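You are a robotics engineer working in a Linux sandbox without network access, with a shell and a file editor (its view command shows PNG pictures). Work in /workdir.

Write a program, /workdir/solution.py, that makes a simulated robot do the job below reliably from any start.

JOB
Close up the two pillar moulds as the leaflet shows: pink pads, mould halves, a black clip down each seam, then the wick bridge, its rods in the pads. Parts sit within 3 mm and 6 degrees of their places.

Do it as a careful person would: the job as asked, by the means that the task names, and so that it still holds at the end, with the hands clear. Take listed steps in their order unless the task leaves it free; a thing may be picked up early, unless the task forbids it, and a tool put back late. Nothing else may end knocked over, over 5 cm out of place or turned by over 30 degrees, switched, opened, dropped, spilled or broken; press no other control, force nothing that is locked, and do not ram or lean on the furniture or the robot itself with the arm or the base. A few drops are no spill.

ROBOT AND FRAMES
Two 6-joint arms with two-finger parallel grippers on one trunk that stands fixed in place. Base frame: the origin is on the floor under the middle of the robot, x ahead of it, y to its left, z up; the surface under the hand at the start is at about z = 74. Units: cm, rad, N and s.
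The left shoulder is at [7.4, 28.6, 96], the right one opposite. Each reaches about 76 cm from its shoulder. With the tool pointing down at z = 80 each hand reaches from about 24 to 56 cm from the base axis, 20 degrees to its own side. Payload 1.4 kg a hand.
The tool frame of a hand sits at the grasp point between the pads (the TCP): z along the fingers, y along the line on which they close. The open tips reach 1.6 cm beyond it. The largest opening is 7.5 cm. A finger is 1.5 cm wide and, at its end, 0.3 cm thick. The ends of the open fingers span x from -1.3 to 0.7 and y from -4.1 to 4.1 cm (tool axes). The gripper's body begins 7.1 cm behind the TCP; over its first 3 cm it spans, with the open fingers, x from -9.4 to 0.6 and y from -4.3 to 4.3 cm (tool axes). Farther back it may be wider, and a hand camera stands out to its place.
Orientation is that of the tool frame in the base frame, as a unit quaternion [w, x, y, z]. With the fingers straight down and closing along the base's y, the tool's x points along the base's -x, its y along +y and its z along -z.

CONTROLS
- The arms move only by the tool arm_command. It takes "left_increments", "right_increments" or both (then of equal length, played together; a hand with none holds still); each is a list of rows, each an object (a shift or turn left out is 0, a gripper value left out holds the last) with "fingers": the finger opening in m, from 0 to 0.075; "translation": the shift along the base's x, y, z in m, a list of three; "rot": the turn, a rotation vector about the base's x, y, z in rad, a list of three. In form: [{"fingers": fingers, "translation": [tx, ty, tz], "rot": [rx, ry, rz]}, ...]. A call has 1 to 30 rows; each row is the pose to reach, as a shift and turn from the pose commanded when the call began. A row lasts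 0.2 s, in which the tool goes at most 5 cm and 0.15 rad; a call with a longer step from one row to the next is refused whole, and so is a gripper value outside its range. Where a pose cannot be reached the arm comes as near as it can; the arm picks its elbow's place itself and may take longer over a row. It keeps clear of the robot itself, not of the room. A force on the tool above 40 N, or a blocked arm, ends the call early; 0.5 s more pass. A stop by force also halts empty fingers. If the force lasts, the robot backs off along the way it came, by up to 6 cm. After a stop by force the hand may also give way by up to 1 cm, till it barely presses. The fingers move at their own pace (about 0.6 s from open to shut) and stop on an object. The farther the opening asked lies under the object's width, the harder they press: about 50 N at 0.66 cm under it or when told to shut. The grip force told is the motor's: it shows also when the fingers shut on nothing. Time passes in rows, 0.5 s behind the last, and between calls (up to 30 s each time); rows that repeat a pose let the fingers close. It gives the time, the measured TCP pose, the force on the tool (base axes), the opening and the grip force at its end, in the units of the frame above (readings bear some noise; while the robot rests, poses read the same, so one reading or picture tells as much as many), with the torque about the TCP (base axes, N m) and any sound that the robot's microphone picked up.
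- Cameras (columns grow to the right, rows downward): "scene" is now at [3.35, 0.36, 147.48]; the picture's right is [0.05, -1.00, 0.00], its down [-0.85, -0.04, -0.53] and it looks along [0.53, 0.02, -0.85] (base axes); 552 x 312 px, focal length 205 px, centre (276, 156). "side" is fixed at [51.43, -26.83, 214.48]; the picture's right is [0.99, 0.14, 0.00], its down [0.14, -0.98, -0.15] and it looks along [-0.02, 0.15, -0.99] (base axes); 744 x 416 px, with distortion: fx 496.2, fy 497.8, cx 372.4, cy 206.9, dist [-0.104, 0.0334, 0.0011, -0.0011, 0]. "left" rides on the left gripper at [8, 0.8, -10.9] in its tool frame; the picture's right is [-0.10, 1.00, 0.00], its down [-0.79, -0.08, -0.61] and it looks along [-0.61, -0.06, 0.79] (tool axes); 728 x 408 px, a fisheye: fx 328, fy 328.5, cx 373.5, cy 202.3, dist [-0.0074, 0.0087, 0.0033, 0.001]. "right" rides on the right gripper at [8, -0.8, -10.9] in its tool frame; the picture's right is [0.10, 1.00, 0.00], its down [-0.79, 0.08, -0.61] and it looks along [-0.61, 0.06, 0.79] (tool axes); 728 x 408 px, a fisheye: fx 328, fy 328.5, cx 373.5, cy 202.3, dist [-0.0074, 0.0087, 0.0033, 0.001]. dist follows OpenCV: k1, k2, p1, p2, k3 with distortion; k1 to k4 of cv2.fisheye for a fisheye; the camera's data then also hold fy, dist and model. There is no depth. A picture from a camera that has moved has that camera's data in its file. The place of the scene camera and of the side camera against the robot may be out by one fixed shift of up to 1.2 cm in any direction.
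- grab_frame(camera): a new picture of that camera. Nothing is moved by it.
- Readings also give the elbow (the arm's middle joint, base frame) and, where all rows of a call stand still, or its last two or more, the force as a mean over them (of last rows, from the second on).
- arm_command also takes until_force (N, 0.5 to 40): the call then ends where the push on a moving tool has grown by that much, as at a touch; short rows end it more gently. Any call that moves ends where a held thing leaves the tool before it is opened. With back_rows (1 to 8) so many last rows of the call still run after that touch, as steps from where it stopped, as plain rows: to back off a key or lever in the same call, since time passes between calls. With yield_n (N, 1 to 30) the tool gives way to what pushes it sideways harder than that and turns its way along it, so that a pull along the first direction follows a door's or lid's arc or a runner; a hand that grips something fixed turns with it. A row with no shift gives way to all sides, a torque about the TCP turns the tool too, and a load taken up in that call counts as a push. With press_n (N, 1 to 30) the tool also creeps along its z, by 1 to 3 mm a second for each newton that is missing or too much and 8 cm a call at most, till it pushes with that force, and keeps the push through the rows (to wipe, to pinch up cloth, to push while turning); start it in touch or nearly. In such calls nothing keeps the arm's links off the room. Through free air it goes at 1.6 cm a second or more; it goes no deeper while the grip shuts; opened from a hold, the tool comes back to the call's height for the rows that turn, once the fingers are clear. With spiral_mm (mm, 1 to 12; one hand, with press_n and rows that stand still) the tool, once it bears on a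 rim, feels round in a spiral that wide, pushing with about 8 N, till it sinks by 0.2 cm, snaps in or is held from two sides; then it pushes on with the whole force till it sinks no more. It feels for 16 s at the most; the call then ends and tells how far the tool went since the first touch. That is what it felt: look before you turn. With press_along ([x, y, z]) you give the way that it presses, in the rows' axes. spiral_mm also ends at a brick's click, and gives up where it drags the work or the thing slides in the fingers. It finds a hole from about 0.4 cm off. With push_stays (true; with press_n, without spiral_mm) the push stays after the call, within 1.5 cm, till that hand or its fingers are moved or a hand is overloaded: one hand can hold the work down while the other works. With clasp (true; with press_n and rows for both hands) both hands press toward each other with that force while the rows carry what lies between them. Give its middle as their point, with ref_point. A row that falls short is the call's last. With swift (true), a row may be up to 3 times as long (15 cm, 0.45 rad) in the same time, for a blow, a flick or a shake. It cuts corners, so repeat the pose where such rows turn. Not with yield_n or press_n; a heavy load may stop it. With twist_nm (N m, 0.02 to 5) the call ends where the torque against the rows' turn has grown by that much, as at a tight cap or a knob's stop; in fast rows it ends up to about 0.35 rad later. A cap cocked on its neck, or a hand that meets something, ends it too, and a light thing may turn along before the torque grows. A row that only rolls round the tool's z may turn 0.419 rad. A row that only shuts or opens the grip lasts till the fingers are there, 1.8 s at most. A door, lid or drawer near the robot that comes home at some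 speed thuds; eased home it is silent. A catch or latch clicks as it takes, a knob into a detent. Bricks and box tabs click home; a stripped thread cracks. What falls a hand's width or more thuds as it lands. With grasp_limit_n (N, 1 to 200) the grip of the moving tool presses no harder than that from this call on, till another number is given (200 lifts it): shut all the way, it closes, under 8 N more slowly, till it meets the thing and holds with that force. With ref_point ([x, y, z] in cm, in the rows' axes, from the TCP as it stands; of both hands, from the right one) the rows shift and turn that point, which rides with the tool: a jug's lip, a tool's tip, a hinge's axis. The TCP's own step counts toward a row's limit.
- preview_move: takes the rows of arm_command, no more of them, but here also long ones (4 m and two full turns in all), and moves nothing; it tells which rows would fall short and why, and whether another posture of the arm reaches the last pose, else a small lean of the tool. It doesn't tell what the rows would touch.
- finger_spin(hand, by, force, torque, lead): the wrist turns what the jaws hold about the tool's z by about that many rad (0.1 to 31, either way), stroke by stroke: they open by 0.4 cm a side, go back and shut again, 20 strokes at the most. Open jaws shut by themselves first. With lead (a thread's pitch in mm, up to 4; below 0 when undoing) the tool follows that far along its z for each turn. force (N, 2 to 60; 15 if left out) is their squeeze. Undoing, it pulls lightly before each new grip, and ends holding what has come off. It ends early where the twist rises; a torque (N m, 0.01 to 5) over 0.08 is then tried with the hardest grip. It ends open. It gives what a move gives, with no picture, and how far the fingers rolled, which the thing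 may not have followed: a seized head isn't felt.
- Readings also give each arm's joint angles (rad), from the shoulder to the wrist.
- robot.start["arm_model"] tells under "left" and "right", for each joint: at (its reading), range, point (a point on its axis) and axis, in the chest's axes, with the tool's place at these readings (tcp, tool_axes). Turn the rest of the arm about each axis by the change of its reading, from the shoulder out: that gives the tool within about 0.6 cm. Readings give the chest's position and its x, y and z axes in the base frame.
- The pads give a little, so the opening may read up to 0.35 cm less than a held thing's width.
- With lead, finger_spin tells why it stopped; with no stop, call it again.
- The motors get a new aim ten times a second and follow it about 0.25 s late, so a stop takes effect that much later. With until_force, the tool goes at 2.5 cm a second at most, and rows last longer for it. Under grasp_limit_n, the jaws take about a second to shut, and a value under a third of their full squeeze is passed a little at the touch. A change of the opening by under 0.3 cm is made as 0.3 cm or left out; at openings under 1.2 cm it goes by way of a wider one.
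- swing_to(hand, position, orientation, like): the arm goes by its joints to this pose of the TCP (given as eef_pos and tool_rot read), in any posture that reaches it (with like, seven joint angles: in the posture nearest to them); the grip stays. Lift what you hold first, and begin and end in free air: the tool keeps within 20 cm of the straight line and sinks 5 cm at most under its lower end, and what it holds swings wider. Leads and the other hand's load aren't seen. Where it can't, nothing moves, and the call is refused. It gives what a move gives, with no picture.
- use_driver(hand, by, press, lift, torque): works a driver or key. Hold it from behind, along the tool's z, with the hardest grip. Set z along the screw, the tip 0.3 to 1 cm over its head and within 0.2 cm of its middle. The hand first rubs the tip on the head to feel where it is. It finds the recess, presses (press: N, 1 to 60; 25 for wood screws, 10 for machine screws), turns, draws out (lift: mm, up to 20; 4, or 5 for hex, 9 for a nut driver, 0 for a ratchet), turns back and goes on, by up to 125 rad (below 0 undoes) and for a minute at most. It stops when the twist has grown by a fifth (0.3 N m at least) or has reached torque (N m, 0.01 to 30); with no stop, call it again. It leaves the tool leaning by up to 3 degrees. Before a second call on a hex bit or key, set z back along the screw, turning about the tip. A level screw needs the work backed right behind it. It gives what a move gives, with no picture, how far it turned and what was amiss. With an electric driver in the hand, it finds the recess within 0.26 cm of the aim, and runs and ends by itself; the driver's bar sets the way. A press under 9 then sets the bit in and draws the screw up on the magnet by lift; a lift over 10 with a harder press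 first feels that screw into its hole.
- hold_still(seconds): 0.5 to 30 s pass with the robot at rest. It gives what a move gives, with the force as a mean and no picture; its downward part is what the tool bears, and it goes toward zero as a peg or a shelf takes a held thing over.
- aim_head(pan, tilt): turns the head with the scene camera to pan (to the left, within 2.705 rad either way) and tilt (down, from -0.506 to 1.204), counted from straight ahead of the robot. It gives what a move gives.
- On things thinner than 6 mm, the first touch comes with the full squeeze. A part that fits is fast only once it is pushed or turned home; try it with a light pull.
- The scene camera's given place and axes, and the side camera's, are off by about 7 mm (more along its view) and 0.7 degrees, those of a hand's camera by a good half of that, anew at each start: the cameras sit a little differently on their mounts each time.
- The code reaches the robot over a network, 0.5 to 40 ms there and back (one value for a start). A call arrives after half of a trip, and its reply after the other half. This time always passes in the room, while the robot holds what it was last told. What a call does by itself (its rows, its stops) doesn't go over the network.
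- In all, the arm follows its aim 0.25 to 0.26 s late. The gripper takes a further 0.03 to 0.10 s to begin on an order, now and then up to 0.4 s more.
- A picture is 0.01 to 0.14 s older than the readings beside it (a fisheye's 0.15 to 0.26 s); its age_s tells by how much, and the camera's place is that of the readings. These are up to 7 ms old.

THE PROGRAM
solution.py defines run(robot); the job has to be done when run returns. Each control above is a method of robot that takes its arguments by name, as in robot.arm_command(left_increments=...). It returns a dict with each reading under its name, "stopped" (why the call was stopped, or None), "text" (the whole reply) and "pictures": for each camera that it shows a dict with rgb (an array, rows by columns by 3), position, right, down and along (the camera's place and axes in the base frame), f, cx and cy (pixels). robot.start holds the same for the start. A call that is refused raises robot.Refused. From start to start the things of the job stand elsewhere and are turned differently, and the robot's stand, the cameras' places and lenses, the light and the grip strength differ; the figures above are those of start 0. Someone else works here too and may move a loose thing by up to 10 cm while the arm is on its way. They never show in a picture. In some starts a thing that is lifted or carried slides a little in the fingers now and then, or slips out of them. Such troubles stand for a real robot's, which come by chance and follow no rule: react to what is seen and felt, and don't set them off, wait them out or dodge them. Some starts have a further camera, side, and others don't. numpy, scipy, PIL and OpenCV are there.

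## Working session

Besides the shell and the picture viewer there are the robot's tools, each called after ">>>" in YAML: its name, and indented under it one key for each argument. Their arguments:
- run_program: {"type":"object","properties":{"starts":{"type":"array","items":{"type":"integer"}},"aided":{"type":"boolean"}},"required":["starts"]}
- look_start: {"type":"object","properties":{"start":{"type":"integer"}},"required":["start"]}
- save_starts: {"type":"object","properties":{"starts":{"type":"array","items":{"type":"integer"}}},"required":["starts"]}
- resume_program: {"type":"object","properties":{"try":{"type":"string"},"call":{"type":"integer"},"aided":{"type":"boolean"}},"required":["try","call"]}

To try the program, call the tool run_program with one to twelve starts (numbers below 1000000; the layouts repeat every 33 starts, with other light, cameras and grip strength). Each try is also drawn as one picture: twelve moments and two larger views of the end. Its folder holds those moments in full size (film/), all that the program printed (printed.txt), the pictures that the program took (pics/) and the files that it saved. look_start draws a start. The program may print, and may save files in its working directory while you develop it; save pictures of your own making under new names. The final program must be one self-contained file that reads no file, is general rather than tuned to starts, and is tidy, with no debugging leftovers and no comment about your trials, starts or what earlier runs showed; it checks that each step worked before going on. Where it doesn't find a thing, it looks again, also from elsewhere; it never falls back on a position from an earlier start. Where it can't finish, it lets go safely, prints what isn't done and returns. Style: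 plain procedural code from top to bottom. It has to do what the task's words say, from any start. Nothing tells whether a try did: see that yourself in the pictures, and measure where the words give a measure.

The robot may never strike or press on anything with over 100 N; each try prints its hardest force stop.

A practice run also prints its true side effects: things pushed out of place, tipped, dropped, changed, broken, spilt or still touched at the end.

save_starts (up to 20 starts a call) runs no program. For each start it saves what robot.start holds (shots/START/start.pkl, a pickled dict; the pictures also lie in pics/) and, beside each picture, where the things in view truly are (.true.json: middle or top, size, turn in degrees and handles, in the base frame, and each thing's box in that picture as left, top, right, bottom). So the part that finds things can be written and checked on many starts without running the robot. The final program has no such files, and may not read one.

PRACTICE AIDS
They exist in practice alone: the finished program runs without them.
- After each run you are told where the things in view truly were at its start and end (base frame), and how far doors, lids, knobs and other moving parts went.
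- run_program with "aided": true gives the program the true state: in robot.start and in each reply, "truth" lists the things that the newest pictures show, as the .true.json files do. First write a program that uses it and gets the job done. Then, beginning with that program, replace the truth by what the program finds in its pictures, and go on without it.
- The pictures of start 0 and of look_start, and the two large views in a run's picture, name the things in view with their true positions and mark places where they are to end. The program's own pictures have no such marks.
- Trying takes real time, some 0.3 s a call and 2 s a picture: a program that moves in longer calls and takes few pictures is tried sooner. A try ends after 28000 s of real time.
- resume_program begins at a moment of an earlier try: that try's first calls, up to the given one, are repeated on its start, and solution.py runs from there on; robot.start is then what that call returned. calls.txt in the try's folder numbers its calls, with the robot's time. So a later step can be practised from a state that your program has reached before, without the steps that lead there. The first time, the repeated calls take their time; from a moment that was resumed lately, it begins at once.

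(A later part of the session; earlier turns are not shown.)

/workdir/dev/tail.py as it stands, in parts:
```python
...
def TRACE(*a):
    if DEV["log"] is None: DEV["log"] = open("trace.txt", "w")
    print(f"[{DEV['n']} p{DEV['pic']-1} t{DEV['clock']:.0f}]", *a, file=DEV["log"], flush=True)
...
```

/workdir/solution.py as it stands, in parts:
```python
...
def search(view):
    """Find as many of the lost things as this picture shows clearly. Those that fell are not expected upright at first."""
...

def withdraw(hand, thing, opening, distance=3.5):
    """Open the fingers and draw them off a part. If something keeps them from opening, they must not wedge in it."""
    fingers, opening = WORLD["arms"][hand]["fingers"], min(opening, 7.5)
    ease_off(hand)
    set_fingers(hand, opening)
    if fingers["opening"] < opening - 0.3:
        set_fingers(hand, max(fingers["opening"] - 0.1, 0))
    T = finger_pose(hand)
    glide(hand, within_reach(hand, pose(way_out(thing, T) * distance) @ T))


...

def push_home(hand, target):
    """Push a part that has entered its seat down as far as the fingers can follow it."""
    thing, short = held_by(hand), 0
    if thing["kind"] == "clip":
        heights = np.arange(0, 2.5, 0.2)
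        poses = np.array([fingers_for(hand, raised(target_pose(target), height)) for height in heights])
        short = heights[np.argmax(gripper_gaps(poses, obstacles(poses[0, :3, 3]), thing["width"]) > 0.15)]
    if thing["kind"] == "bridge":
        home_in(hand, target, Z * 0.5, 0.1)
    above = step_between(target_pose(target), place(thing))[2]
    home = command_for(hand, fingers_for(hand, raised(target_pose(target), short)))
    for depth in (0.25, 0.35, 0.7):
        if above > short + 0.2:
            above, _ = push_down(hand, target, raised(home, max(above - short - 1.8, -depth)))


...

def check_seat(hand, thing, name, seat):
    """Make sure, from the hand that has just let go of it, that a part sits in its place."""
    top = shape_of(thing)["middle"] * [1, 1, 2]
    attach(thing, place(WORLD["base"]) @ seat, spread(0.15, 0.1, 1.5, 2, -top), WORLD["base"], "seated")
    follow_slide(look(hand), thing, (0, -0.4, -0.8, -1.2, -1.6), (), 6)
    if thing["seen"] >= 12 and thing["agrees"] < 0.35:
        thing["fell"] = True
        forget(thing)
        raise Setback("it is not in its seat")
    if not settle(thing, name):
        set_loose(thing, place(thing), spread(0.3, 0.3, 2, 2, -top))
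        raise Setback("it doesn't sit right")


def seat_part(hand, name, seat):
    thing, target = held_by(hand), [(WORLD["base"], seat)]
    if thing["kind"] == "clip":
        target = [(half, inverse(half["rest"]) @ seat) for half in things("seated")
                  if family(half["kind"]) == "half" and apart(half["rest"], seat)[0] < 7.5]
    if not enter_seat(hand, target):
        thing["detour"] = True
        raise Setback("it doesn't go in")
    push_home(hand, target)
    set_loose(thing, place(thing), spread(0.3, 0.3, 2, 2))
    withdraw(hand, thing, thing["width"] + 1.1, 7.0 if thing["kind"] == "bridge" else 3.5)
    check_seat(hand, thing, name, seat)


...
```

```bash
cd /workdir && sed -n 296,690p solution.py
```

```text
WORLD = {}


def spread(across, height, tilt, turn, lever=(0, 0, 0)):
    """Covariance of a pose from its deviations in cm and degrees; the lever leads from its pivot to its origin."""
    swing = np.eye(6)
    swing[:3, 3:] = np.cross(lever, np.eye(3))
    root = swing * [across, across, height, tilt * DEG, tilt * DEG, turn * DEG]
    return root @ root.T


def add_body(kind, T, cov, parent=None, **notes):
    body = {"kind": kind, "number": len(WORLD["bodies"]), "T": T, "parent": parent, "reading": np.eye(4),
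            "state": "fixed", "seat": None, "seen": 0, "agrees": 0.0, "creases": 0.0, "strikes": 0,
            "begun": False, "set aside": 0, "fell": False, "offered": False, "detour": False,
            "slot": np.zeros(6), "hints": [], **notes}
    WORLD["bodies"].append(body)
    WORLD["cov"] = block_diag(WORLD["cov"], cov)
    return body


def rows_of(bodies):
    return np.concatenate([6 * body["number"] + np.arange(6) for body in bodies])


def cov_of(bodies):
    return WORLD["cov"][np.ix_(rows_of(bodies), rows_of(bodies))]


def loosen(body, cov):
    """Allow for the body having moved a little."""
    WORLD["cov"][np.ix_(rows_of([body]), rows_of([body]))] += cov


def relocate(body, world_pose, cov, parent=None):
    """Forget where the body was and begin anew from this pose."""
    body["T"] = world_pose if parent is None else inverse(place(parent)) @ world_pose
    body["parent"] = parent
    WORLD["cov"][rows_of([body])] = 0
    WORLD["cov"][:, rows_of([body])] = 0
    loosen(body, cov)


def attach(thing, world_pose, play, parent, state):
    """Let a thing ride on a parent. In each picture it is then looked for anew, within this play."""
    relocate(thing, world_pose, play, parent)
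    thing.update({"state": state, "rest": thing["T"], "first rest": thing["T"], "play": play})


def in_block():
    return place(WORLD["block"]) @ pose(Z * BRIDGE_IN_BLOCK)


def store(bridge):
    attach(bridge, in_block(), spread(0.1, 0.03, 1.5, 1), WORLD["block"], "stored")


def set_loose(thing, world_pose, cov):
    relocate(thing, world_pose, cov)
    thing.update({"state": "loose", "seat": None, "detour": False})


def frame_of(body):
    return body["reading"] if body["parent"] is None else place(body["parent"])


def place(body):
    return frame_of(body) @ body["T"]


def rides_on(body, carrier):
    return body is carrier or (body["parent"] is not None and rides_on(body["parent"], carrier))


def shape_of(body):
    if body["kind"] == "fingers":
        return gripper_shape(round(body["opening"] * 25) / 25)
    return SHAPES.get(body["kind"])


def middle_of(body):
    return apply(place(body), shape_of(body)["middle"])


def solids():
    """The bodies that have a shape and a known place."""
    return [body for body in WORLD["bodies"]
            if shape_of(body) and not any(rides_on(body, lost) for lost in things("lost"))]


def things(*states):
    return [body for body in WORLD["bodies"] if body["state"] in states]


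def upended(kind):
    """The turn that swaps the two ends of a part and leaves its open side as it is."""
    return turned_about(np.eye(4), SHAPES[kind]["middle"], (X if kind == "clip" else Y) * np.pi)


def underside(kind, T):
    return apply(T, SHAPES[kind]["corners"])[:, 2].min()


def on_support(kind, T, level=TABLE):
    """T moved up or down till the thing rests on this level."""
    return raised(T, level - underside(kind, T))


# ---------------------------------------------------------------- pictures

def soft(value, width):
    """A smooth step from 0 to 1 where the value passes 0."""
    return np.clip(0.5 + value * np.float32(0.2 / width), 0, 1)


def make_view(picture, eye):
    """A picture with, for each pixel, how well it fits each colour. The table top is the white card."""
    rgb = np.asarray(picture["rgb"], np.float32)
    logs = np.log(cv2.GaussianBlur(rgb, (0, 0), 0.7) + 4)
    some = logs[::4, ::4].reshape(-1, 3)
    some = some[(abs(some[:, 0] - some[:, 1] - 0.1) < 0.09) & (abs(some[:, 1] - some[:, 2] - 0.16) < 0.08)]
    if len(some) > 400:
        some = some[some[:, 1] > np.percentile(some[:, 1], 90) - 0.35]
        some = some[some[:, 1] - some[:, 2] > np.percentile(some[:, 1] - some[:, 2], 80) - 0.06]
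        eye["white"] = np.median(some, 0)
    red, green, blue = cv2.split(logs - eye["white"])
    a, b, light = red - green, green - blue, np.maximum(np.maximum(red, green), blue)
    thin_and_grey = cv2.morphologyEx(cv2.GaussianBlur(-a - b, (0, 0), 0.7), cv2.MORPH_TOPHAT, np.ones((11, 11)))
    colours = [soft(-a - 0.2, 0.03) * soft(0.24 - abs(b + 0.13), 0.03),
               soft(a - 0.27, 0.03) * soft(b - 0.1, 0.05) * soft(b - a + 0.25, 0.03),
               soft(a - b - 0.45, 0.08) * soft(a + 0.8 * b, 0.03) * soft(-b - 0.1 * a, 0.02),
               soft(a + b - 0.24, 0.04) * soft(0.28 - a, 0.02) * soft(0.15 - abs(b - a - 0.09), 0.02),
               soft(-light - 0.38, 0.05) * soft(a + 0.2, 0.03) * soft(0.17 - a, 0.04)
               * np.maximum(soft(-light - 0.8, 0.08), soft(-a - b - 0.08, 0.03)),
               soft(cv2.dilate(thin_and_grey, np.ones((3, 3))) - 0.035, 0.008)]
    linear = cv2.GaussianBlur((rgb / np.exp(eye["white"])) ** 2, (0, 0), 0.5)
    bare = np.uint8((abs(a) < 0.06) & (abs(b) < 0.045) & (light > -0.5))
    darker_than_around = cv2.morphologyEx(light, cv2.MORPH_BLACKHAT, np.ones((51, 51))) > 0.3
    shade = (abs(a + b - 0.05) < 0.15) & (abs(a - b) < 0.2) & (light < -0.3) & ~darker_than_around
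    return {"picture": picture, "eye": eye, "colours": colours, "linear": linear, "bare": bare, "shade": shade,
            "size": np.array(rgb.shape[1::-1])}


def camera_of(view):
    return place(view["eye"]) @ view["eye"]["mount"]


def lens(view, points):
    """Pixels of points given in the camera's axes."""
    picture = view["picture"]
    if picture.get("model") == "fisheye":
        off_axis = np.hypot(points[..., 0], points[..., 1]) + 1e-9
        angle = np.arctan2(off_axis, points[..., 2])
        scale = angle * np.polyval(np.r_[picture["dist"][::-1], 1], angle ** 2) / off_axis
    else:
        scale = 1 / np.maximum(points[..., 2], 1e-3)
    focal = np.array([picture["f"], picture.get("fy", picture["f"])])
    return points[..., :2] * scale[..., None] * focal + [picture["cx"], picture["cy"]]


def project(view, points):
    return lens(view, apply(inverse(camera_of(view)), points))


def rays_of(view, pixels):
    """The rays through these pixels, in the camera's axes."""
    picture = view["picture"]
    flat = (np.asarray(pixels, float) - [picture["cx"], picture["cy"]]) / picture["f"]
    depth = np.ones(flat.shape[:-1] + (1,))
    if picture.get("model") == "fisheye":
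        bent = np.linalg.norm(flat, axis=-1, keepdims=True) + 1e-9
        depth = bent / np.tan(bent / np.polyval(np.r_[picture["dist"][::-1], 1], bent ** 2))
    return unit(np.concatenate([flat, depth], -1))


def on_level(view, pixels, level):
    """Where the rays through these pixels meet a level; far away if they never do."""
    camera = camera_of(view)
    rays = rays_of(view, pixels) @ camera[:3, :3].T
    return camera[:3, 3] + rays * (level - camera[2, 3]) / np.minimum(rays[..., 2:], -1e-3)


def in_picture(view, pixels, border=4):
    inside = ((pixels > border) & (pixels < view["size"] - 1 - border)).all(-1)
    if view["picture"].get("model") == "fisheye":
        inside &= np.linalg.norm(pixels - view["size"] / 2, axis=-1) < 0.47 * view["size"][0]
    return inside


def pixels_per_cm(view, point):
    return view["picture"]["f"] / np.linalg.norm(point - camera_of(view)[:3, 3], axis=-1)


def sample(image, pixels, how=cv2.INTER_LINEAR):
    return cv2.remap(image, pixels.astype(np.float32), None, how, borderMode=cv2.BORDER_REPLICATE)


def sample_colours(view, colours, pixels):
    """How well each row of pixels fits the colour given for that row."""
    fits = np.zeros(pixels.shape[:2], np.float32)
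    for colour in set(colours):
        fits[colours == colour] = sample(view["colours"][colour], pixels[colours == colour])
    return fits


# ---------------------------------------------------------------- fitting the shapes to a picture

def cast(view, rays):
    """Depth, colour and normal of the first face that each ray from the camera meets."""
    depth, colour, normal = np.full(len(rays), 1e4), np.full(len(rays), BACKGROUND), np.zeros((len(rays), 3))
    to_camera = inverse(camera_of(view))
    for body in solids():
        shape, T = shape_of(body), to_camera @ place(body)
        middle = apply(T, shape["middle"])
        gap = middle @ middle - shape["radius"] ** 2
        near = np.flatnonzero(rays @ middle > np.sqrt(gap)) if gap > 0 else np.arange(len(rays))
        if not len(near):
            continue
        quads, normals = apply(T, shape["quads"]), shape["normals"] @ T[:3, :3].T
        offsets = (normals * quads[:, 0]).sum(1)
        facing = np.flatnonzero(offsets < 0)
        if not len(facing):
            continue
        fences = np.cross(quads[facing], np.roll(quads[facing], -1, 1))
        inside = np.ones((len(near), len(facing)), bool)
        for side in range(4):
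            inside &= rays[near] @ fences[:, side].T <= 0
        ray, face = np.nonzero(inside)
        ray, face = near[ray], facing[face]
        reach = offsets[face] / np.minimum((rays[ray] * normals[face]).sum(1), -1e-9)
        np.minimum.at(depth, ray, reach)
        first = reach <= depth[ray]
        colour[ray[first]], normal[ray[first]] = shape["colours"][face[first]], normals[face[first]]
    return depth, colour, normal


def pick_rows(table, rows):
    return {name: column[rows] for name, column in table.items()}


def visible_marks(view, bodies):
    """The edge marks of these bodies that the picture should show, with the colours on either side."""
    to_camera, focal, parts = inverse(camera_of(view)), view["picture"]["f"], [np.zeros((0, 11))]
    for body in bodies:
        T, marks = to_camera @ place(body), shape_of(body)["marks"]
        marks = marks[::int(np.ceil(4.5 / pixels_per_cm(view, middle_of(body))))]
        parts.append(np.c_[marks[:, :3], apply(T, marks[:, :3]), marks[:, 3:6] @ T[:3, :3].T,
                           marks[:, 6] + 1000 * body["number"], np.full(len(marks), body["number"])])
    rows = np.concatenate(parts)
    rows = rows[in_picture(view, lens(view, rows[:, 3:6]))
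                & (np.linalg.norm(np.cross(unit(rows[:, 3:6]), rows[:, 6:9]), axis=1) > 0.25)]
    points, along = rows[:, 3:6], rows[:, 6:9]
    rays, distance, pixels = unit(points), np.linalg.norm(points, axis=1), lens(view, points)
    sideways = unit(np.cross(rays, along)) / focal
    beside = np.concatenate([unit(rays + sideways * offset) for offset in (-2.2, -0.3, 0.3, 2.2)])
    depth, colour, normal = cast(view, beside)
    depth, colour, normal = depth.reshape(4, -1), colour.reshape(4, -1), normal.reshape(4, -1, 3)
    outline = colour[1] != colour[2]
    alone = (abs(normal[0] - normal[1]).sum(1) < 0.1) & (abs(normal[3] - normal[2]).sum(1) < 0.1)
    crease = alone & ((normal[1] * normal[2]).sum(1) < 0.9)
    usable = ((abs(np.minimum(depth[1], depth[2]) - distance) < 0.2 + distance / focal) & (outline | crease)
              & (colour[0] == colour[1]) & (colour[3] == colour[2]) & (colour != UNMODELLED).all(0))
    across = unit((lens(view, points + along * 0.01) - pixels)[:, ::-1] * [1, -1])
    across *= np.sign((across * (lens(view, rays + sideways) - pixels)).sum(1))[:, None]
    return pick_rows({"local": rows[:, :3], "edge": rows[:, 9].astype(int), "owner": rows[:, 10].astype(int),
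                      "across": across, "before": colour[1], "after": colour[2], "outline": outline,
                      "noise": np.hypot(np.where(alone & outline, 0.3, 0.5), 0.015 * focal / distance)}, usable)


def mark_points(marks):
    points = np.zeros_like(marks["local"])
    for number in set(marks["owner"]):
        own = marks["owner"] == number
        points[own] = apply(place(WORLD["bodies"][number]), marks["local"][own])
    return points


def pixel_motion(view, marks, bodies):
    """The marks' pixels, and how they move when each of these bodies is nudged."""
    points = mark_points(marks)
    pixels = project(view, points)
    slope = np.stack([(project(view, points + 1e-3 * axis) - pixels) * 1e3 for axis in (X, Y, Z)], 2)
    motion = np.zeros((len(points), 2, 6 * len(bodies)))
    for column, body in enumerate(bodies):
        riders = np.array([rides_on(other, body) for other in WORLD["bodies"]])
        share = riders[marks["owner"]].astype(float) - (body is view["eye"])
        moved, axes = share != 0, frame_of(body)[:3, :3]
        shift = slope[moved] * share[moved, None, None]
        turn = np.cross((points[moved] - place(body)[:3, 3])[:, None], shift)
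        motion[moved, :, 6 * column:6 * column + 6] = np.concatenate([shift @ axes, turn @ axes], 2)
    return pixels, motion


def find_edges(view, marks, pixels, reach):
    """For each mark, how far across it lies the nearest strong edge of the right colours, and if any does."""
    reach = np.broadcast_to(reach, len(pixels))[:, None]
    steps = np.arange(-np.ceil(reach.max()) - 2.5, np.ceil(reach.max()) + 2.6, 0.5)
    line = pixels[:, None] + steps[:, None] * marks["across"][:, None]
    along = marks["across"][:, None, ::-1] * [0.7, -0.7]
    profile = sum(sample(view["linear"], line + side * along, cv2.INTER_CUBIC) for side in (-1, 1)) / 2
    level = np.sqrt(np.maximum((profile[:, 5:-3] + profile[:, 3:-5]).sum(2) / 6, 0.02))
    change = np.linalg.norm(profile[:, 5:-3] - profile[:, 3:-5], axis=2)
    both_sides, one_side = 1, 0
    for own, other, beside in ((marks["before"], marks["after"], line[:, :-8]), (marks["after"], marks["before"], line[:, 8:])):
        fit, bare = sample_colours(view, np.where(own == BACKGROUND, other, own), beside), own[:, None] == BACKGROUND
        both_sides, one_side = both_sides * np.where(bare, 1 - fit, fit), np.maximum(one_side, fit * ~bare)
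    gate, steps, rows = np.maximum(both_sides, 0.4 * one_side * (reach < 4)), steps[4:-4], np.arange(len(pixels))
    peak = (change >= np.roll(change, 1, 1)) & (change > np.roll(change, -1, 1)) & (abs(steps) <= reach)
    score = change / level * gate * (gate > 0.2) * peak * np.exp(-0.7 * (steps / reach) ** 2)
    best = score.argmax(1).clip(1, len(steps) - 2)
    low, top, high = change[rows, best - 1], change[rows, best], change[rows, best + 1]
    offset = steps[best] + 0.25 * (low - high) / np.minimum(low - 2 * top + high, -1e-6)
    found = (score[rows, best] > 0.045) & (marks["outline"] | (reach[:, 0] < 4))
    return np.where(found, offset, 0), found


def rough_fit(view, marks, body):
    """Try many poses of one body within its uncertainty and keep the one whose outlines part the colours best."""
    pixels, motion = pixel_motion(view, marks, [body])
    rows = np.flatnonzero(marks["outline"] & motion.any((1, 2)))
    if len(rows) < 12:
        return
    rows = rows[::1 + len(rows) // 300]
    marks, pixels = pick_rows(marks, rows), pixels[rows]
    root = np.linalg.cholesky(cov_of([body]) + body.get("unsteady", 0))
    motion = (motion[rows] @ root).astype(np.float32)
    blur = np.median(np.linalg.norm(motion, axis=(1, 2)))
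    colour = np.minimum(marks["before"], marks["after"])
    inward = (marks["across"] * np.where(marks["after"] == colour, 1, -1)[:, None])[:, None]
    weight = np.bincount(marks["owner"])[marks["owner"]] ** -0.5
    dice, best, scatter, width = np.random.default_rng(0), np.zeros(6), np.eye(6) * 1.5, blur / 3
    while width > 1.2:
        tries = np.r_[[best], dice.multivariate_normal(best, scatter, 700)]
        spots = pixels[:, None] + (motion @ tries.T.astype(np.float32)).transpose(0, 2, 1)
        depth = inward * dice.uniform(1.5, 1.5 + width, (len(rows), 1, 1))
        parted = sample_colours(view, colour, spots + depth) * (1 - sample_colours(view, colour, spots - depth))
        score = weight @ parted / weight.sum() - 0.003 * (tries ** 2).sum(1)
        good = tries[np.argsort(-score)[:25]]
        best, scatter, width = good[0], 0.7 * np.cov(good.T) + 0.05 * scatter, width * 0.6
    body["T"] = nudged(body["T"], root @ best)


def fine_fit(view, marks, bodies, expected, cov, reaches):
    """Move the bodies till the marks lie on the picture's edges. Returns their new covariance."""
    if not len(marks["owner"]):
        return cov
    prior = np.linalg.inv(cov)
    share = np.minimum(1, 2 / np.bincount(marks["edge"])[marks["edge"]])
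    for most in reaches:
        pixels, motion = pixel_motion(view, marks, bodies)
        slope = (motion * marks["across"][:, :, None]).sum(1)
        reach = np.clip(3 * np.sqrt(((slope @ cov) * slope).sum(1)), 2, most)
        offset, found = find_edges(view, marks, pixels, reach)
        pull = prior @ np.concatenate([step_between(body["T"], T) for body, T in zip(bodies, expected)])
        noise, left = np.maximum(marks["noise"], reach / 7), offset
        for tolerance in (0.7, 0.4, 0.3):
            weight = found * share / noise ** 2 / (1 + (left / (tolerance * reach)) ** 2) ** 2
            information = prior + slope.T @ (slope * weight[:, None])
            step = np.linalg.solve(information, pull + slope.T @ (weight * offset))
            left = offset - slope @ step
        for body, own in zip(bodies, step.reshape(-1, 6)):
            body["T"] = nudged(body["T"], own)
    cov = np.linalg.inv(information)
    return (cov + cov.T) / 2


def grade(view, marks, bodies):
    """Note for each body how many outline marks are in view and what share of its marks lie on edges."""
    good = np.zeros(len(marks["owner"]))
    if len(good):
        offset, found = find_edges(view, marks, project(view, mark_points(marks)), 2.5)
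        good = found * np.exp(-0.5 * (offset / (0.6 + marks["noise"])) ** 2)
    for body in bodies:
        own = marks["owner"] == body["number"]
        outline, creases = good[own & marks["outline"]], good[own & ~marks["outline"]]
        body["seen"], body["creases"] = len(outline), creases.sum() / (len(creases) + 5)
        body["agrees"] = max((outline.sum() + share * creases.sum()) / max(len(outline) + share * len(creases), 1)
                             for share in (0, 0.5))


# ---------------------------------------------------------------- searching a picture for things

GROUND = np.stack(np.meshgrid(np.arange(20.0, 100), np.arange(-80.0, 80), [TABLE], indexing="ij"), -1)[:, :, 0]
CLEAR_MATCH = 0.77


def table_region(view, covered):
    """Which points of GROUND the head's picture shows as table, the covered pixels counting as such."""
    bare = view["bare"] | cv2.dilate(np.uint8(covered), np.ones((5, 5)))
    pixels = project(view, GROUND)
    table = sample(cv2.medianBlur(bare, 5), pixels, cv2.INTER_NEAREST) * in_picture(view, pixels, 0)
    _, labels, stats, _ = cv2.connectedComponentsWithStats(cv2.morphologyEx(table, cv2.MORPH_OPEN, np.ones((5, 5))))
    return labels == 1 + np.argmax(np.r_[stats[1:, 4], 0])
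```

```bash
cd /workdir && sed -n 895,1100p solution.py; cat dev/build.py dev/rp.py dev/raw.py dev/h.py dev/ed.py; grep -c "clip: it doesn't sit" runs/*/printed.txt | grep -v ":0"
```

```text
        for number, (_, T) in enumerate(covers):
            if kind == "bridge" and count < 20:
                rolls = [np.r_[0, 0, 0, X * roll] for roll in np.arange(-64, 64) * 0.05]
                T = shifted(kind, T, min(rolls, key=lambda roll: uncovered(roll, sights, kind, T)))
            options = {"maxfev": 150, "initial_simplex": stride * np.eye(7, 6)}
            best = minimize(uncovered, np.zeros(6), (sights, kind, T), "Nelder-Mead", options=options)
            covers[number] = 1 - best.fun, shifted(kind, T, best.x)
    return covers


# ---------------------------------------------------------------- keeping track from picture to picture

UNREST, SEAT_PLAY = spread(0.02, 0.002, 0.01, 0.2), spread(0.07, 0.03, 0.7, 1.2)
# A camera's error has a steady part, a part due to offsets in the joints' readings, and a rest that changes as they move.
HAND_ERRORS = spread(0.7, 0.7, 1, 1), spread(0.6 * DEG, 0.6 * DEG, 2.5, 2.5), spread(0.35, 0.35, 0.9, 0.9)
HEAD_ERRORS = spread(0.6, 0.6, 1.7, 1.7), np.eye(6), spread(0.08, 0.08, 0.23, 0.23)
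ALONG_PADS = np.outer(*[[2.5, 1, 2.5, 1, 2.5, 1]] * 2)     # widens a held thing's play in the ways that it can slide


def allow_for_motion(eye, joints, effects, unrest=0.0):
    """Carry a camera's error over to these joints, whose offsets have these effects on it."""
    kept = np.exp(-np.linalg.norm(joints - eye["joints"]) / 0.6 - unrest)
    causes = [eye, eye["steady"], eye["offsets"]]
    blend = np.c_[kept * np.eye(6), (1 - kept) * np.eye(6), effects - kept * eye["effects"]]
    mix = np.eye(len(WORLD["cov"]))
    mix[np.ix_(rows_of([eye]), rows_of(causes))] = blend
    WORLD["cov"] = mix @ WORLD["cov"] @ mix.T
    loosen(eye, (1 - kept ** 2) * eye["unsteady"])
    error = blend @ np.concatenate([as_step(cause["T"]) for cause in causes])
    eye.update(T=pose(error[:3], error[3:]), joints=joints, effects=effects)


def fit_all(view, shown, expected):
    """Fit the edges of the shown bodies together. Returns the covariance that results."""
    for reaches in ((12, 8, 5), (4, 3, 2)):
        marks = visible_marks(view, shown)
        cov = fine_fit(view, marks, WORLD["bodies"], expected, WORLD["cov"], reaches)
    grade(view, marks, shown)
    return cov


def doubtful(body):
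    return body["seen"] >= 12 and body["agrees"] < 0.5


def forget(thing):
    """Count a thing as lost. If a part is lost at the same spot again, it may be lying down."""
    middle = middle_of(thing)
    relocate(thing, place(thing), np.eye(6))
    thing.update(state="lost", seat=None, slot=np.zeros(6), kind="unread clip" if thing["kind"] == "clip" else thing["kind"])
    thing["fell"] |= any(kind == thing["kind"] and np.linalg.norm(spot - middle) < 4 for kind, spot in WORLD["refuted"])
    WORLD["refuted"].append((thing["kind"], middle))


def plainly_gone(view, thing):
    near = view["eye"] is WORLD["eyes"]["scene"] or pixels_per_cm(view, middle_of(thing)) > 8
    return thing["agrees"] < 0.35 and near and share_in_view(view, thing) > 0.5


def find_nearby(view, thing):
    """Try to fit a loose thing that is not quite where it was thought to be. Tells whether that worked."""
    T, seen, agreed, kept = thing["T"], thing["seen"], thing["agrees"], WORLD["cov"].copy()
    flat = abs(on_support(thing["kind"], T)[2, 3] - T[2, 3]) < 0.2
    lever = T[:3, 3] - middle_of(thing)
    leeway = spread(0.6, 0.02, 0.1, 8, lever) if flat else spread(0.4, 0.4, 7, 4, lever)
    loosen(thing, leeway)
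    rough_fit(view, visible_marks(view, [thing]), thing)
    try_pose(view, thing, thing["T"], leeway / 4)
    if thing["seen"] > max(15, 0.6 * seen) and thing["agrees"] > max(0.65, agreed + 0.2):
        return True
    WORLD["cov"] = kept
    thing.update(T=T, seen=seen, agrees=agreed)
    return False


def follow_slide(view, thing, slides, turns, leeway):
    """See whether a held or just seated thing matches the picture clearly better when slid down or turned so far."""
    T, first, grades = thing["T"], thing["first rest"], {name: thing[name] for name in ("seen", "agrees", "creases")}
    starts = [pose(-slide * frame_of(thing)[2, :3]) @ first for slide in slides]
    starts += [turned_about(first, PINCH, turn) for turn in turns]
    matches = [(match_of(thing) + 0.1, T, grades)]
    for start in starts if grades["agrees"] < 0.92 else ():
        score, slid = try_pose(view, thing, start, leeway * thing["play"])
        enough = thing["seen"] >= 15 and thing["seen"] * thing["agrees"] > 0.77 * grades["seen"] * grades["agrees"]
        if enough and thing["agrees"] > grades["agrees"] + 0.06:
            matches.append((score, slid, {name: thing[name] for name in grades}))
    score, slid, grades = max(matches, key=lambda match: match[0])
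    thing.update(T=slid, **grades)
    if slid is not T:
        thing["rest"] = slid


def track(view):
    """Bring all poses in line with a picture, and forget loose things that are plainly not where they were."""
    eye, expected = view["eye"], [body["T"] for body in WORLD["bodies"]]
    in_hand = [body for body in solids() if rides_on(body, eye)][-1:]
    shown = [body for body in solids() if body["kind"] != "fingers" and body["state"] != "held"] + in_hand
    shown += [thing for thing in things("held") if thing["offered"] and not rides_on(thing, eye)]
    marks = visible_marks(view, shown)
    for body in [eye] + in_hand:
        rough_fit(view, marks, body)
    cov = fit_all(view, shown, expected)
    misfits = [body for body in shown if doubtful(body) and body["state"] != "fixed"]
    if misfits:
        sound = [body for body in shown if not any(body is misfit for misfit in misfits)]
        fit_all(view, sound, expected)
        for thing in (thing for thing in misfits if thing["state"] == "loose"):
            if find_nearby(view, thing):
                sound.append(thing)
            elif plainly_gone(view, thing):
                forget(thing)
            expected[thing["number"]] = thing["T"]
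        cov = fit_all(view, sound, expected)
    WORLD["cov"] = cov
    for thing in things("held"):
        if rides_on(thing, eye) or thing["offered"]:
            may_droop = thing["kind"] == "bridge" or thing["fell"]
            caught_askew = family(thing["kind"]) == "half" and thing["parent"]["opening"] > WALL + 0.05
            turns = [axis * angle * DEG for axis, likely in ((Y, may_droop), (Z, caught_askew)) if likely
                     for angle in (-10, -5, 5, 10)]
            follow_slide(view, thing, (0, 0.3, 0.6, 0.9), turns, ALONG_PADS)


def probe_light(view, points):
    """The brightness at those rows of points that the picture shows; nothing if they look too close together."""
    pixels = project(view, points)
    across, along = pixels[0, -1] - pixels[0, 0], pixels[-1, 0] - pixels[0, 0]
    rows = unhidden(view, points.reshape(-1, 3), 0.15).reshape(len(points), -1).all(1)
    if rows.sum() < 4 or abs(np.linalg.det([across, along])) < 6 * np.linalg.norm([across, along], axis=1).max():
        return None
    return np.log(sample(view["linear"], pixels[rows]).sum(2) + 0.003) / 2


def end_contrasts(view, thing):
    """How much the brightness varies over the middle of a part's top and of its foot; nan for an end that isn't seen."""
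    top = 2 * shape_of(thing)["middle"][2]
    end = np.array([[[x, y, top] for y in np.linspace(-0.65, 0.65, 5)] for x in np.linspace(-0.65, 0.65, 5)])
    lights = [probe_light(view, apply(place(thing) @ flip, end)) for flip in (np.eye(4), upended(thing["kind"]))]
    return np.array([np.nan if light is None else np.ptp(light) for light in lights])


def read_pad(view, pad):
    """Tell which way up a fallen pad is by the hole in its top."""
    top, foot = end_contrasts(view, pad)
    if top < 0.35 or foot > 0.45:
        pad["T"] = pad["T"] @ upended(pad["kind"])


def read_clip(view, clip):
    """Weigh which side of a clip has the slot, a black stripe down its middle, and which of its ends is closed."""
    side = np.array([[[-0.97, y, z] for y in (-0.68, -0.15, 0.15, 0.68)] for z in np.linspace(1.5, 3.7, 7)])
    quarters, T, votes = [pose(turn=Z * turn * np.pi / 2) for turn in range(4)], place(clip), np.zeros(6)
    steep = abs(unit(camera_of(view)[:3, 3] - middle_of(clip)) @ T[:3, 2]) > 0.87
    for number, quarter in enumerate(quarters):
        light = probe_light(view, apply(T @ quarter, side))
        if light is not None:
            stripe = np.median(light[:, [0, 3]].min(1) - light[:, 1:3].min(1))
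            votes[number] = 2 * (stripe > 0.5) - (np.median(np.ptp(light[:, 1:3], axis=1)) + abs(stripe) < 0.25 and not steep)
    if clip["fell"]:
        contrasts = end_contrasts(view, clip)
        votes[4:] = 1.0 * (contrasts > 0.7) - (contrasts < 0.4)
    slot = clip["slot"] = np.clip(clip["slot"] + votes, -1, 3)
    second, first = np.argsort(slot[:4])[-2:]
    if slot[first] > slot[second] and (slot[4] != slot[5] or not clip["fell"]):
        turn = quarters[first] @ (upended("clip") if slot[4] > slot[5] else np.eye(4))
        clip.update(kind="clip", T=clip["T"] @ turn, slot=np.array([slot[first], -1, -1, -1, -1, 0]))
    else:
        clip["kind"] = "unread clip"


def square_up(view, clip):
    """A clip looks much the same in other turns about its length; keep the one that matches best."""
    T = clip["T"]
    matches = [(match_of(clip) + 0.05, T)]
    matches += [try_pose(view, clip, T @ pose(turn=Z * turn * DEG), spread(0.2, 0.02, 0.1, 8)) for turn in (-30, 30, 45)]
    clip["T"] = max(matches, key=lambda match: match[0])[1]
    grade(view, visible_marks(view, [clip]), [clip])
    if apart(T, clip["T"])[1] > 15 * DEG:
        loosen(clip, spread(0.1, 0, 0, 4))
        clip.update(kind="unread clip", slot=np.zeros(6))


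def check_still_seated(thing):
    """Forget a seated part when two pictures that show the base well, and should show the part, do not."""
    if thing["seen"] > 12 * min(shape_of(thing)["radius"], 6) and WORLD["base"]["agrees"] > 0.6:
        thing["strikes"] += 1
    if thing["seen"] > 12 and thing["agrees"] > 0.25:
        thing["strikes"] = 0
    if thing["strikes"] > 1:
        thing.update(fell=True, strikes=0)
        forget(thing)


def reconsider(view, thing):
    """Look for a loose thing that matches only so-so as if it were lost, and take a clearly better pose for it."""
    T, grades = thing["T"], {name: thing[name] for name in ("seen", "agrees", "creases")}
    thing["state"] = "lost"
    score, other = best_match(view, thing)
    thing["state"] = "loose"
    match = try_pose(view, thing, other, spread(0.1, 0.03, 0.1, 1))[0]
    distance, angle = apart(T, other)
    if score > CLEAR_MATCH and match > match_of(grades) + 0.1 and distance < 15:
        relocate(thing, other, spread(1.5, 0.03, 0.1, 8))
    else:
        thing.update(T=T, **grades)

"""build.py [final] | [resume RUN PIC script]  -> /workdir/solution.py"""
import sys,glob,re,pickle,base64,zlib
src=''.join(open(f).read().rstrip('\n')+'\n\n\n' for f in sorted(glob.glob('/workdir/dev/src/*.py'))).rstrip('\n')+'\n'
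def calls(run):
    f=open(glob.glob(f'/workdir/runs/{run}/calls.pkl')[0],'rb')
    while True:
        try: yield pickle.load(f)
        except Exception: return
if sys.argv[1:2]==['final']:
    src=re.sub(r'^ *TRACE\(.*\n','',src,flags=re.M)
else:
    src+=open('/workdir/dev/tail.py').read()
    if sys.argv[1:2]==['drops']:
        D=[]
        for a in sys.argv[2:]:
            n,l=a.split('='); st=pickle.load(open(f'/workdir/shots/{n}/start.pkl','rb'))
            D.append((list(st['left_eef_pos'])+list(st['right_eef_pos']),[(x.split(':')[0],float(x.split(':')[1])) for x in l.split(',')]))
        src+='DROPS=%r\n'%D+open('/workdir/dev/drops.py').read()
    if sys.argv[1:2]==['resume']:
        pics=[c for c in calls(sys.argv[2]) if c['state']]; c=pics[int(sys.argv[3])]
        src+='RESUME=%r\n'%base64.b64encode(zlib.compress(c['state']))+open(sys.argv[4]).read()
        print('resume at call',c['n']-1)
compile(src,'s','exec'); open('/workdir/solution.py','w').write(src); print(src.count('\n'),'lines')
exec(open('/workdir/dev/h.py').read())
import argparse
a=argparse.ArgumentParser(); a.add_argument('run'); a.add_argument('i',type=int,nargs='+'); a.add_argument('-c',type=int,default=2); a.add_argument('-s',type=float,default=1.2); a.add_argument('--crop',type=int,nargs=4); a.add_argument('-r',action='store_true'); a.add_argument('-v',action='store_true'); a.add_argument('-g',type=float,default=0.7); a.add_argument('-z',action='store_true')
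a=a.parse_args(); P=pics(a.run); ims=[]; QUIET[0]=not a.v
if a.z: a.crop=[215,130,495,408]
for i in a.i:
    view=replay(P[i]); im=draw(view,a.s,a.g)
    if a.v: print(i,' '.join(f"{b['kind']}{b['number']}:{b['seen']}/{b['agrees']:.2f}/{b['creases']:.2f}" for b in solids() if b['seen']))
    if a.r:
        im=cv2.resize((255*(view['picture']['rgb'][:,:,::-1]/255.)**a.g).astype(np.uint8),None,fx=a.s,fy=a.s,interpolation=cv2.INTER_CUBIC)
        if P[i]['kw']['camera']!='scene': im=im[::-1,::-1]
    if a.crop: c=[int(v*a.s) for v in a.crop]; im=im[c[1]:c[3],c[0]:c[2]]
    im=im.copy(); cv2.putText(im,str(i),(4,16),0,0.55,(0,255,255),1,cv2.LINE_AA); ims.append(im)
mont(ims,'/workdir/v/a.png',a.c,1,False)
import cv2,numpy as np,glob,sys,os
fs=sorted(glob.glob('/workdir/runs/%s/pics/*.png'%sys.argv[1].replace(':','_start')),key=lambda f:int(os.path.basename(f).split('_')[0]))
fs=[f for f in fs if '/000_' not in f]
def im(i):
    a=cv2.imread(fs[i]); a=(255*(a/255.)**0.7).astype(np.uint8)
    if 'scene' not in fs[i]: a=a[::-1,::-1]
    a=cv2.resize(a,(728,408)); cv2.putText(a,'p%d '%i+os.path.basename(fs[i]),(5,20),0,0.6,(0,255,255),1); return a
I=[im(int(i)) for i in sys.argv[2:]]
if len(I)%2 and len(I)>1: I.append(I[0]*0)
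cv2.imwrite('/workdir/v/a.png',np.vstack([np.hstack(I[i:i+2]) for i in range(0,len(I),2)]))
# dev harness: loads the program's source and gives truth + drawing helpers
import glob,pickle,json,sys,time,traceback
sys.path.insert(0,'/workdir/dev')
QUIET=[False]
def TRACE(*a):
    if not QUIET[0]: print(*a)
def SNAP(*a,**k): pass
for f in sorted(glob.glob('/workdir/dev/'+__import__('os').environ.get('SRC','src')+'/*.py')): exec(compile(open(f).read(),f,'exec'))
import lay
from mont import mont
np.set_printoptions(suppress=True,linewidth=200,precision=2)
NAMES={'pillar mould base':'base','six-sided floor pad':'pad6','square floor pad':'pad4','six-sided mould half':'half6','square mould half':'half4','seam clip':'clip','wick bridge':'bridge','rod block':'block'}
def truth_poses(ts):
    out=[]
    for t in ts:
        k=NAMES.get(t['name'])
        if k:
            T=pose(t['centre'],Z*t['yaw']*DEG)@pose(-SHAPES[k]['middle'])
            if t['tilt']<3: T[2,3]=t['foot_top_z'][0]
            out.append((k,T))
    return out
@functools.lru_cache(None)
def layout(s):
    ts=lay.things(s%33)
    out=truth_poses(ts)
    if not any(k=='block' for k,_ in out): out.append(('block',on_support('block',[T for k,T in out if k=='bridge'][0])))
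    return out
PERIOD={'pad6':60,'pad4':90,'unread clip':90,'block':180,'loaded block':180,'bridge':180}
def yaw_of(T): return np.degrees(np.arctan2(T[1,0],T[0,0]))
def error_to(body,tr):
    k={'unread clip':'clip','loaded block':'block'}.get(body['kind'],body['kind']); P=place(body)
    T=min((T for kk,T in tr if kk==k),key=lambda T:np.linalg.norm(T[:3,3]-P[:3,3])); p=PERIOD.get(body['kind'],360)
    return P[:3,3]-T[:3,3],(yaw_of(P)-yaw_of(T)+p/2)%p-p/2
def draw(view,scale=2,gamma=0.7,text=None):
    im=(255*(view['picture']['rgb'][:,:,::-1]/255.)**gamma).astype(np.uint8)
    im=cv2.resize(im,None,fx=scale,fy=scale,interpolation=cv2.INTER_CUBIC)
    m=visible_marks(view,[b for b in solids()])
    if len(m['owner']):
        px=project(view,mark_points(m)); off,found=find_edges(view,m,px,2.5)
        for p,o,f,ol in zip(px,off,found,m['outline']):
            c=((0,255,0) if ol else (255,255,0)) if f and abs(o)<1 else (0,255,255) if f else (0,0,255) if ol else (255,0,255)
            cv2.circle(im,tuple(np.round(((p+.5)*scale-.5)*16).astype(int)),12,c,-1,cv2.LINE_AA,4)
    if view['picture'].get('model')=='fisheye': im=im[::-1,::-1].copy()
    if text: cv2.putText(im,text,(4,16),0,0.55,(0,255,255),1,cv2.LINE_AA)
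    return im
def classmap(view):
    cols=np.array([(180,180,0),(0,128,255),(180,80,255),(60,160,200),(255,255,255)],float)
    im=np.clip(np.stack(view['colours'],-1)@cols,0,255).astype(np.uint8)
    return im[::-1,::-1].copy() if view['picture'].get('model')=='fisheye' else im
def calls(run):
    f=open(sorted(glob.glob(f'/workdir/runs/{run}/calls.pkl')+glob.glob(f'/workdir/runs/{run}_*/calls.pkl'))[0],'rb'); out=[]
    while True:
        try: out.append(pickle.load(f))
        except Exception: return out
def runname(r): return r.replace(':','_start')
def pics(run): return [c for c in calls(runname(run)) if c['state']]
def restore(c):
    WORLD.clear(); WORLD.update(pickle.loads(c['state']))
    WORLD.setdefault('refuted',[]); WORLD.setdefault('dead ends',0); WORLD.setdefault('out of bounds',np.zeros((0,3))); WORLD.setdefault('tried poses',[]); WORLD.setdefault('block',[b for b in WORLD['bodies'] if b['kind']=='block'][0])
    for b in WORLD['bodies']:
        for k,v in {'fell':False,'offered':False,'begun':False,'detour':False,'set aside':False,'seat':None,'bad grips':[],'strikes':0,'hints':[],'slot':np.zeros(6)}.items(): b.setdefault(k,v)
        if 'rest' in b: b.setdefault('first rest',b['rest'])
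        if 'slot' in b and len(b['slot'])==4: b['slot']=np.zeros(6) if b['kind']!='clip' else np.array([0,-1,-1,-1,-1,0.])
    upgrade()
def upgrade():
    for cam,e in WORLD['eyes'].items():
        if 'offsets' not in e:
            e['offsets']=add_body('error',np.eye(4),HAND_ERRORS[1])
            e['joints']=solve_arm(cam,e['reading'])[0] if cam in SIDE else e['joints']
            e['effects']=joint_effects(cam,e['joints']) if cam in SIDE else np.zeros((6,6))
def replay(c):
    restore(c); cam=c['kw']['camera']
    return take_in(cam,c['reply']['pictures'][cam])
import glob
def sub(old,new,count=1):
    hits=[f for f in sorted(glob.glob('/workdir/dev/src/*.py')) if old in open(f).read()]
    n=sum(open(f).read().count(old) for f in hits)
    assert n==count or (count==0 and n),(n,old)
    for f in hits:
        s=open(f).read(); open(f,'w').write(s.replace(old,new))
def func(name,new):
    """replace a whole top-level function (new='' deletes it)"""
    import re
    for f in sorted(glob.glob('/workdir/dev/src/*.py')):
        s=open(f).read(); m=re.search(r'^def %s\(.*?(?=^\S|\Z)'%name,s,re.M|re.S)
        if m:
            new=new.strip('\n'); open(f,'w').write((s[:m.start()]+(new+'\n\n\n' if new else '')+s[m.end():]).rstrip('\n')+'\n'); return
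    raise KeyError(name)
runs/012_start14/printed.txt:1
runs/019_start102/printed.txt:1
runs/020_start116/printed.txt:1
runs/025_start125/printed.txt:1
runs/025_start129/printed.txt:1
runs/025_start135/printed.txt:1
```

```bash
cd /workdir && ls -d dev/src_v*; ls runs | cut -c1-3 | uniq -c | tr '\n' ';'; echo; python - <<'E'
import re,glob,difflib
def fn(f,n):
    m=re.search(r'^def %s\(.*?(?=^\S|\Z)'%n,open(f).read(),re.M|re.S); return re.sub(r'^ *TRACE\(.*\n','',m.group(0),flags=re.M) if m else ''
runs=[sorted(glob.glob(f'runs/{r:03d}_*/solution.py'))[0] for r in range(11,20)]
for n in ('check_seat','settle','follow_slide','push_home','seat_part','withdraw','try_pose','way_out'):
    for a,b in zip(runs,runs[1:]):
        d=[l for l in difflib.unified_diff(fn(a,n).splitlines(),fn(b,n).splitlines(),n=0,lineterm='') if l[0] in '+-' and l[:3] not in ('+++','---')]
        if d: print('==',n,a[5:8],b[5:8]); print('\n'.join(d))
E
cat dev/tail.py
```

```text
dev/src_v1
dev/src_v2
dev/src_v3
dev/src_v4
dev/src_v5
dev/src_v6
dev/src_v7
dev/src_v8
dev/src_v9
      1 002;      1 004;      1 005;      1 006;      4 007;      3 008;      1 009;     12 010;     12 011;     12 012;     12 013;     12 014;     12 015;     12 016;     12 017;     12 018;     12 019;     12 020;      1 021;      1 022;      1 023;      1 024;     12 025;
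== check_seat 011 012
-    distance, angle = apart(seat @ pose(top), thing["T"] @ pose(top))
-        raise Setback(f"the {name} is not in its seat")
-    if distance > (0.22 if thing["kind"] == "bridge" else 0.35) or angle > 6 * DEG:
+        raise Setback("it is not in its seat")
+    if not settle(thing, name):
-        raise Setback(f"the {name} doesn't sit right")
-    attach(thing, place(WORLD["base"]) @ seat, SEAT_PLAY, WORLD["base"], "seated")
-    thing["seat"] = name
+        raise Setback("it doesn't sit right")
== check_seat 013 014
-    follow_slide(look(hand), thing, (0, -0.4, -0.8, -1.2, -1.6))
+    follow_slide(look(hand), thing, (0, -0.4, -0.8, -1.2, -1.6), (), 6)
== settle 011 012
+def settle(thing, name):
+    """Count a part as seated if it is close enough to this seat. Tells whether it is."""
+    top = pose(shape_of(thing)["middle"] * [1, 1, 2])
+    for seat in alike_seats(*SEATS[name]):
+        seat = place(WORLD["base"]) @ seat
+        distance, angle = apart(seat @ top, place(thing) @ top)
+        if distance < (0.22 if thing["kind"] == "bridge" else 0.35) and angle < 6 * DEG:
+            attach(thing, seat, SEAT_PLAY, WORLD["base"], "seated")
+            thing["seat"] = name
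+    return thing["seat"] == name
+
+
== follow_slide 011 012
-        score, slid = try_pose(view, thing, pose(-slide * frame_of(thing)[2, :3]) @ thing["rest"], 6 * thing["play"])
+        score, slid = try_pose(view, thing, pose(-slide * frame_of(thing)[2, :3]) @ thing["first rest"], 6 * thing["play"])
== follow_slide 013 014
-def follow_slide(view, thing, slides):
-    """See whether a held or just seated thing matches the picture clearly better when slid down this far."""
-    T, grades = thing["T"], {name: thing[name] for name in ("seen", "agrees", "creases")}
+def follow_slide(view, thing, slides, droops, leeway):
+    """See whether a held or just seated thing matches the picture clearly better when slid down or drooping so far."""
+    T, first, grades = thing["T"], thing["first rest"], {name: thing[name] for name in ("seen", "agrees", "creases")}
+    starts = [pose(-slide * frame_of(thing)[2, :3]) @ first for slide in slides]
+    starts += [turned_about(first, PINCH, Y * droop * DEG) for droop in droops]
-    for slide in slides if grades["agrees"] < 0.92 else ():
-        score, slid = try_pose(view, thing, pose(-slide * frame_of(thing)[2, :3]) @ thing["first rest"], 6 * thing["play"])
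-        if thing["seen"] >= max(15, 0.7 * grades["seen"]):
+    for start in starts if grades["agrees"] < 0.92 else ():
+        score, slid = try_pose(view, thing, start, leeway * thing["play"])
+        if thing["seen"] >= max(15, 0.7 * grades["seen"]) and thing["agrees"] > grades["agrees"] + 0.06:
== follow_slide 016 017
-def follow_slide(view, thing, slides, droops, leeway):
-    """See whether a held or just seated thing matches the picture clearly better when slid down or drooping so far."""
+def follow_slide(view, thing, slides, turns, leeway):
+    """See whether a held or just seated thing matches the picture clearly better when slid down or turned so far."""
-    starts += [turned_about(first, PINCH, Y * droop * DEG) for droop in droops]
+    starts += [turned_about(first, PINCH, turn) for turn in turns]
-        if thing["seen"] >= max(15, 0.7 * grades["seen"]) and thing["agrees"] > grades["agrees"] + 0.06:
+        enough = thing["seen"] >= 15 and thing["seen"] * thing["agrees"] > 0.77 * grades["seen"] * grades["agrees"]
+        if enough and thing["agrees"] > grades["agrees"] + 0.06:
== push_home 011 012
-    for depth in (0.25, 0.7):
+    for depth in (0.25, 0.35, 0.7):
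-            above, _ = push_down(hand, target, raised(home, -depth))
+            above, _ = push_down(hand, target, raised(home, max(above - short - 1.8, -depth)))
== seat_part 011 012
-        thing["grip anew"] = True
-        raise Setback(f"the {name} doesn't go in")
+        thing["detour"] = True
+        raise Setback("it doesn't go in")
-    withdraw(hand, thing["width"], 7.0 if thing["kind"] == "bridge" else 3.5)
+    withdraw(hand, thing, thing["width"] + 1.1, 7.0 if thing["kind"] == "bridge" else 3.5)
== withdraw 011 012
-def withdraw(hand, width, distance=3.5):
-    """Open the fingers and draw them off a part."""
+def withdraw(hand, thing, opening, distance=3.5):
+    """Open the fingers and draw them off a part. If something keeps them from opening, they must not wedge in it."""
+    fingers, opening = WORLD["arms"][hand]["fingers"], min(opening, 7.5)
-    set_fingers(hand, min(width + 1.1, 7.5))
+    set_fingers(hand, opening)
+    if fingers["opening"] < opening - 0.3:
+        set_fingers(hand, max(fingers["opening"] - 0.1, 0))
-    glide(hand, within_reach(hand, pose(way_out(T) * distance) @ T))
+    glide(hand, within_reach(hand, pose(way_out(thing, T) * distance) @ T))
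== way_out 011 012
-def way_out(T):
-    """The direction in which open fingers at this pose leave a part: upward, but within their own plane."""
-    return unit(Z - T[2, 1] * T[:3, 1] - abs(T[2, 1]) * 3 * T[:3, 2])
+def way_out(thing, T):
+    """The direction in which open fingers at this pose leave a part: along a mould's wall, else up in their own plane."""
+    if thing["kind"].startswith("half"):
+        return place(thing)[:3, 2]
+    return unit(upward(T) - upward(T) @ T[:3, 1] * T[:3, 1] - abs(T[2, 1]) * 3 * T[:3, 2])


# ================= development tail
import time, pickle, traceback, base64, zlib
np.set_printoptions(suppress=True, linewidth=200, precision=2)
DEV = {"n": 0, "clock": 0, "log": None, "truth": None, "pic": 0}
def TRACE(*a):
    if DEV["log"] is None: DEV["log"] = open("trace.txt", "w")
    print(f"[{DEV['n']} p{DEV['pic']-1} t{DEV['clock']:.0f}]", *a, file=DEV["log"], flush=True)
def state_bytes():
    return pickle.dumps({k: v for k, v in WORLD.items() if k != "robot"})
class Spy:
    def __init__(self, robot):
        self.robot, self.start, self.Refused, self.out = robot, robot.start, robot.Refused, open("calls.pkl", "wb")
    def __getattr__(self, name):
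        def call(**kw):
            state = state_bytes() if name == "grab_frame" else None
            r = getattr(self.robot, name)(**kw)
            DEV["n"] += 1; DEV["clock"] = r.get("clock", DEV["clock"]); DEV["pic"] += name == "grab_frame"
            text = r.get("text", ""); extra = (text.split("clock:")[0] + " ".join(text.split("head pan")[-1].split("\n")[1:])).strip()
            if name != "grab_frame" and (r.get("stopped") or extra): TRACE("REPLY", r.get("stopped"), extra[:300])
            pickle.dump({"n": DEV["n"], "name": name, "kw": kw, "state": state, "reply": {k: v for k, v in r.items() if k != "pictures" or name == "grab_frame"}}, self.out); self.out.flush()
            return {k: v for k, v in r.items() if k != "truth"}
        return call
real_run = run
def run(robot):
    t = time.process_time()
    try:
        if "RESUME" in globals():
            WORLD.update(pickle.loads(zlib.decompress(base64.b64decode(RESUME))), robot=Spy(robot))
            resumed()
        else:
            real_run(Spy(robot))
    except Exception:
        TRACE(traceback.format_exc()); print(traceback.format_exc()[-400:])
    TRACE("END cpu", time.process_time() - t)
```

```bash
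cd /workdir && ls runs/025_start135/pics | wc -l; ls runs/025_start135/pics | sed -n '1,12p' | tr '\n' ' '; cat runs/025_start135/pics/$(ls runs/025_start135/pics | grep json | sed -n 30p); echo; head -12 runs/025_start135/calls.txt; cat runs/025_start135/printed.txt | head -5; ls dev
```

```text
1114
000_left.json 000_left.png 000_right.json 000_right.png 000_scene.json 000_scene.png 000_side.json 000_side.png 005_scene.json 005_scene.png 009_right.json 009_right.png {"position": [39.64, -8.5, 91.83], "right": [0.5717, 0.8202, -0.0202], "down": [0.6391, -0.4297, 0.638], "along": [0.5147, -0.3777, -0.7697], "f": 328.0, "cx": 373.5, "cy": 202.3, "fy": 328.5, "dist": [-0.0074, 0.0087, 0.0033, 0.001], "model": "fisheye", "age_s": 0.184}
1 2.6 s arm_command
2 5.2 s arm_command
3 6.2 s aim_head
4 6.2 s grab_frame
5 14.9 s arm_command
6 16.0 s arm_command
7 16.0 s grab_frame
8 19.1 s arm_command
9 19.1 s grab_frame
10 21.7 s arm_command
11 21.7 s grab_frame
12 24.4 s arm_command
front six-sided half: the hand meets something
front six-sided half: the hand meets something
six-sided mould's inner clip: it doesn't sit right
six-sided mould's inner clip: the part is not to be seen between the fingers
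six-sided mould's inner clip: it doesn't go in
ba.pkl
ba.py
ba_run.py
build.py
cl.py
col.pkl
drops.py
e1.py
e2.py
e3.py
e4.py
e5.py
e6.py
e7.py
e8.py
ed.py
end020.txt
endcheck.py
endfit.py
endnom.py
ev.sh
ev2.sh
eye.py
fin.py
final_019.py
fing.pkl
fing.py
h.py
lag.pkl
lay.py
lv.py
mall.sh
mfall.py
mock.py
mont.py
mv.py
ph0.pkl
ph1.pkl
raw.py
rp.py
rq.py
short.pkl
slot0.pkl
slot1.pkl
smoke.py
src
src_v1
src_v2
src_v3
src_v4
src_v5
src_v6
src_v7
src_v8
src_v9
t.py
t_abl.py
t_blk.py
t_br.py
t_br2.py
t_clip.py
t_clip2.py
t_clue.py
t_col.py
t_eye0.py
t_eye1.py
t_full.py
t_held.py
t_hint.py
t_hole.py
t_lag.py
t_lie.py
t_lift.py
t_loc0.py
t_meet.py
t_mo.py
t_mv.py
t_ph.py
t_ph2.py
t_pitch.py
t_plan.py
t_re.py
t_rec.py
t_rep.py
t_rod.py
t_search.py
t_short.py
t_slid.py
t_slot.py
t_slot2.py
t_stand.py
t_stat.py
t_survey.py
t_sv2.py
t_sv3.py
t_tilts.py
t_wall.py
tail.py
top.py
tr.sh
why.py
x1.py
x_base.py
x_play.py
x_rel.py
x_wig.py
```

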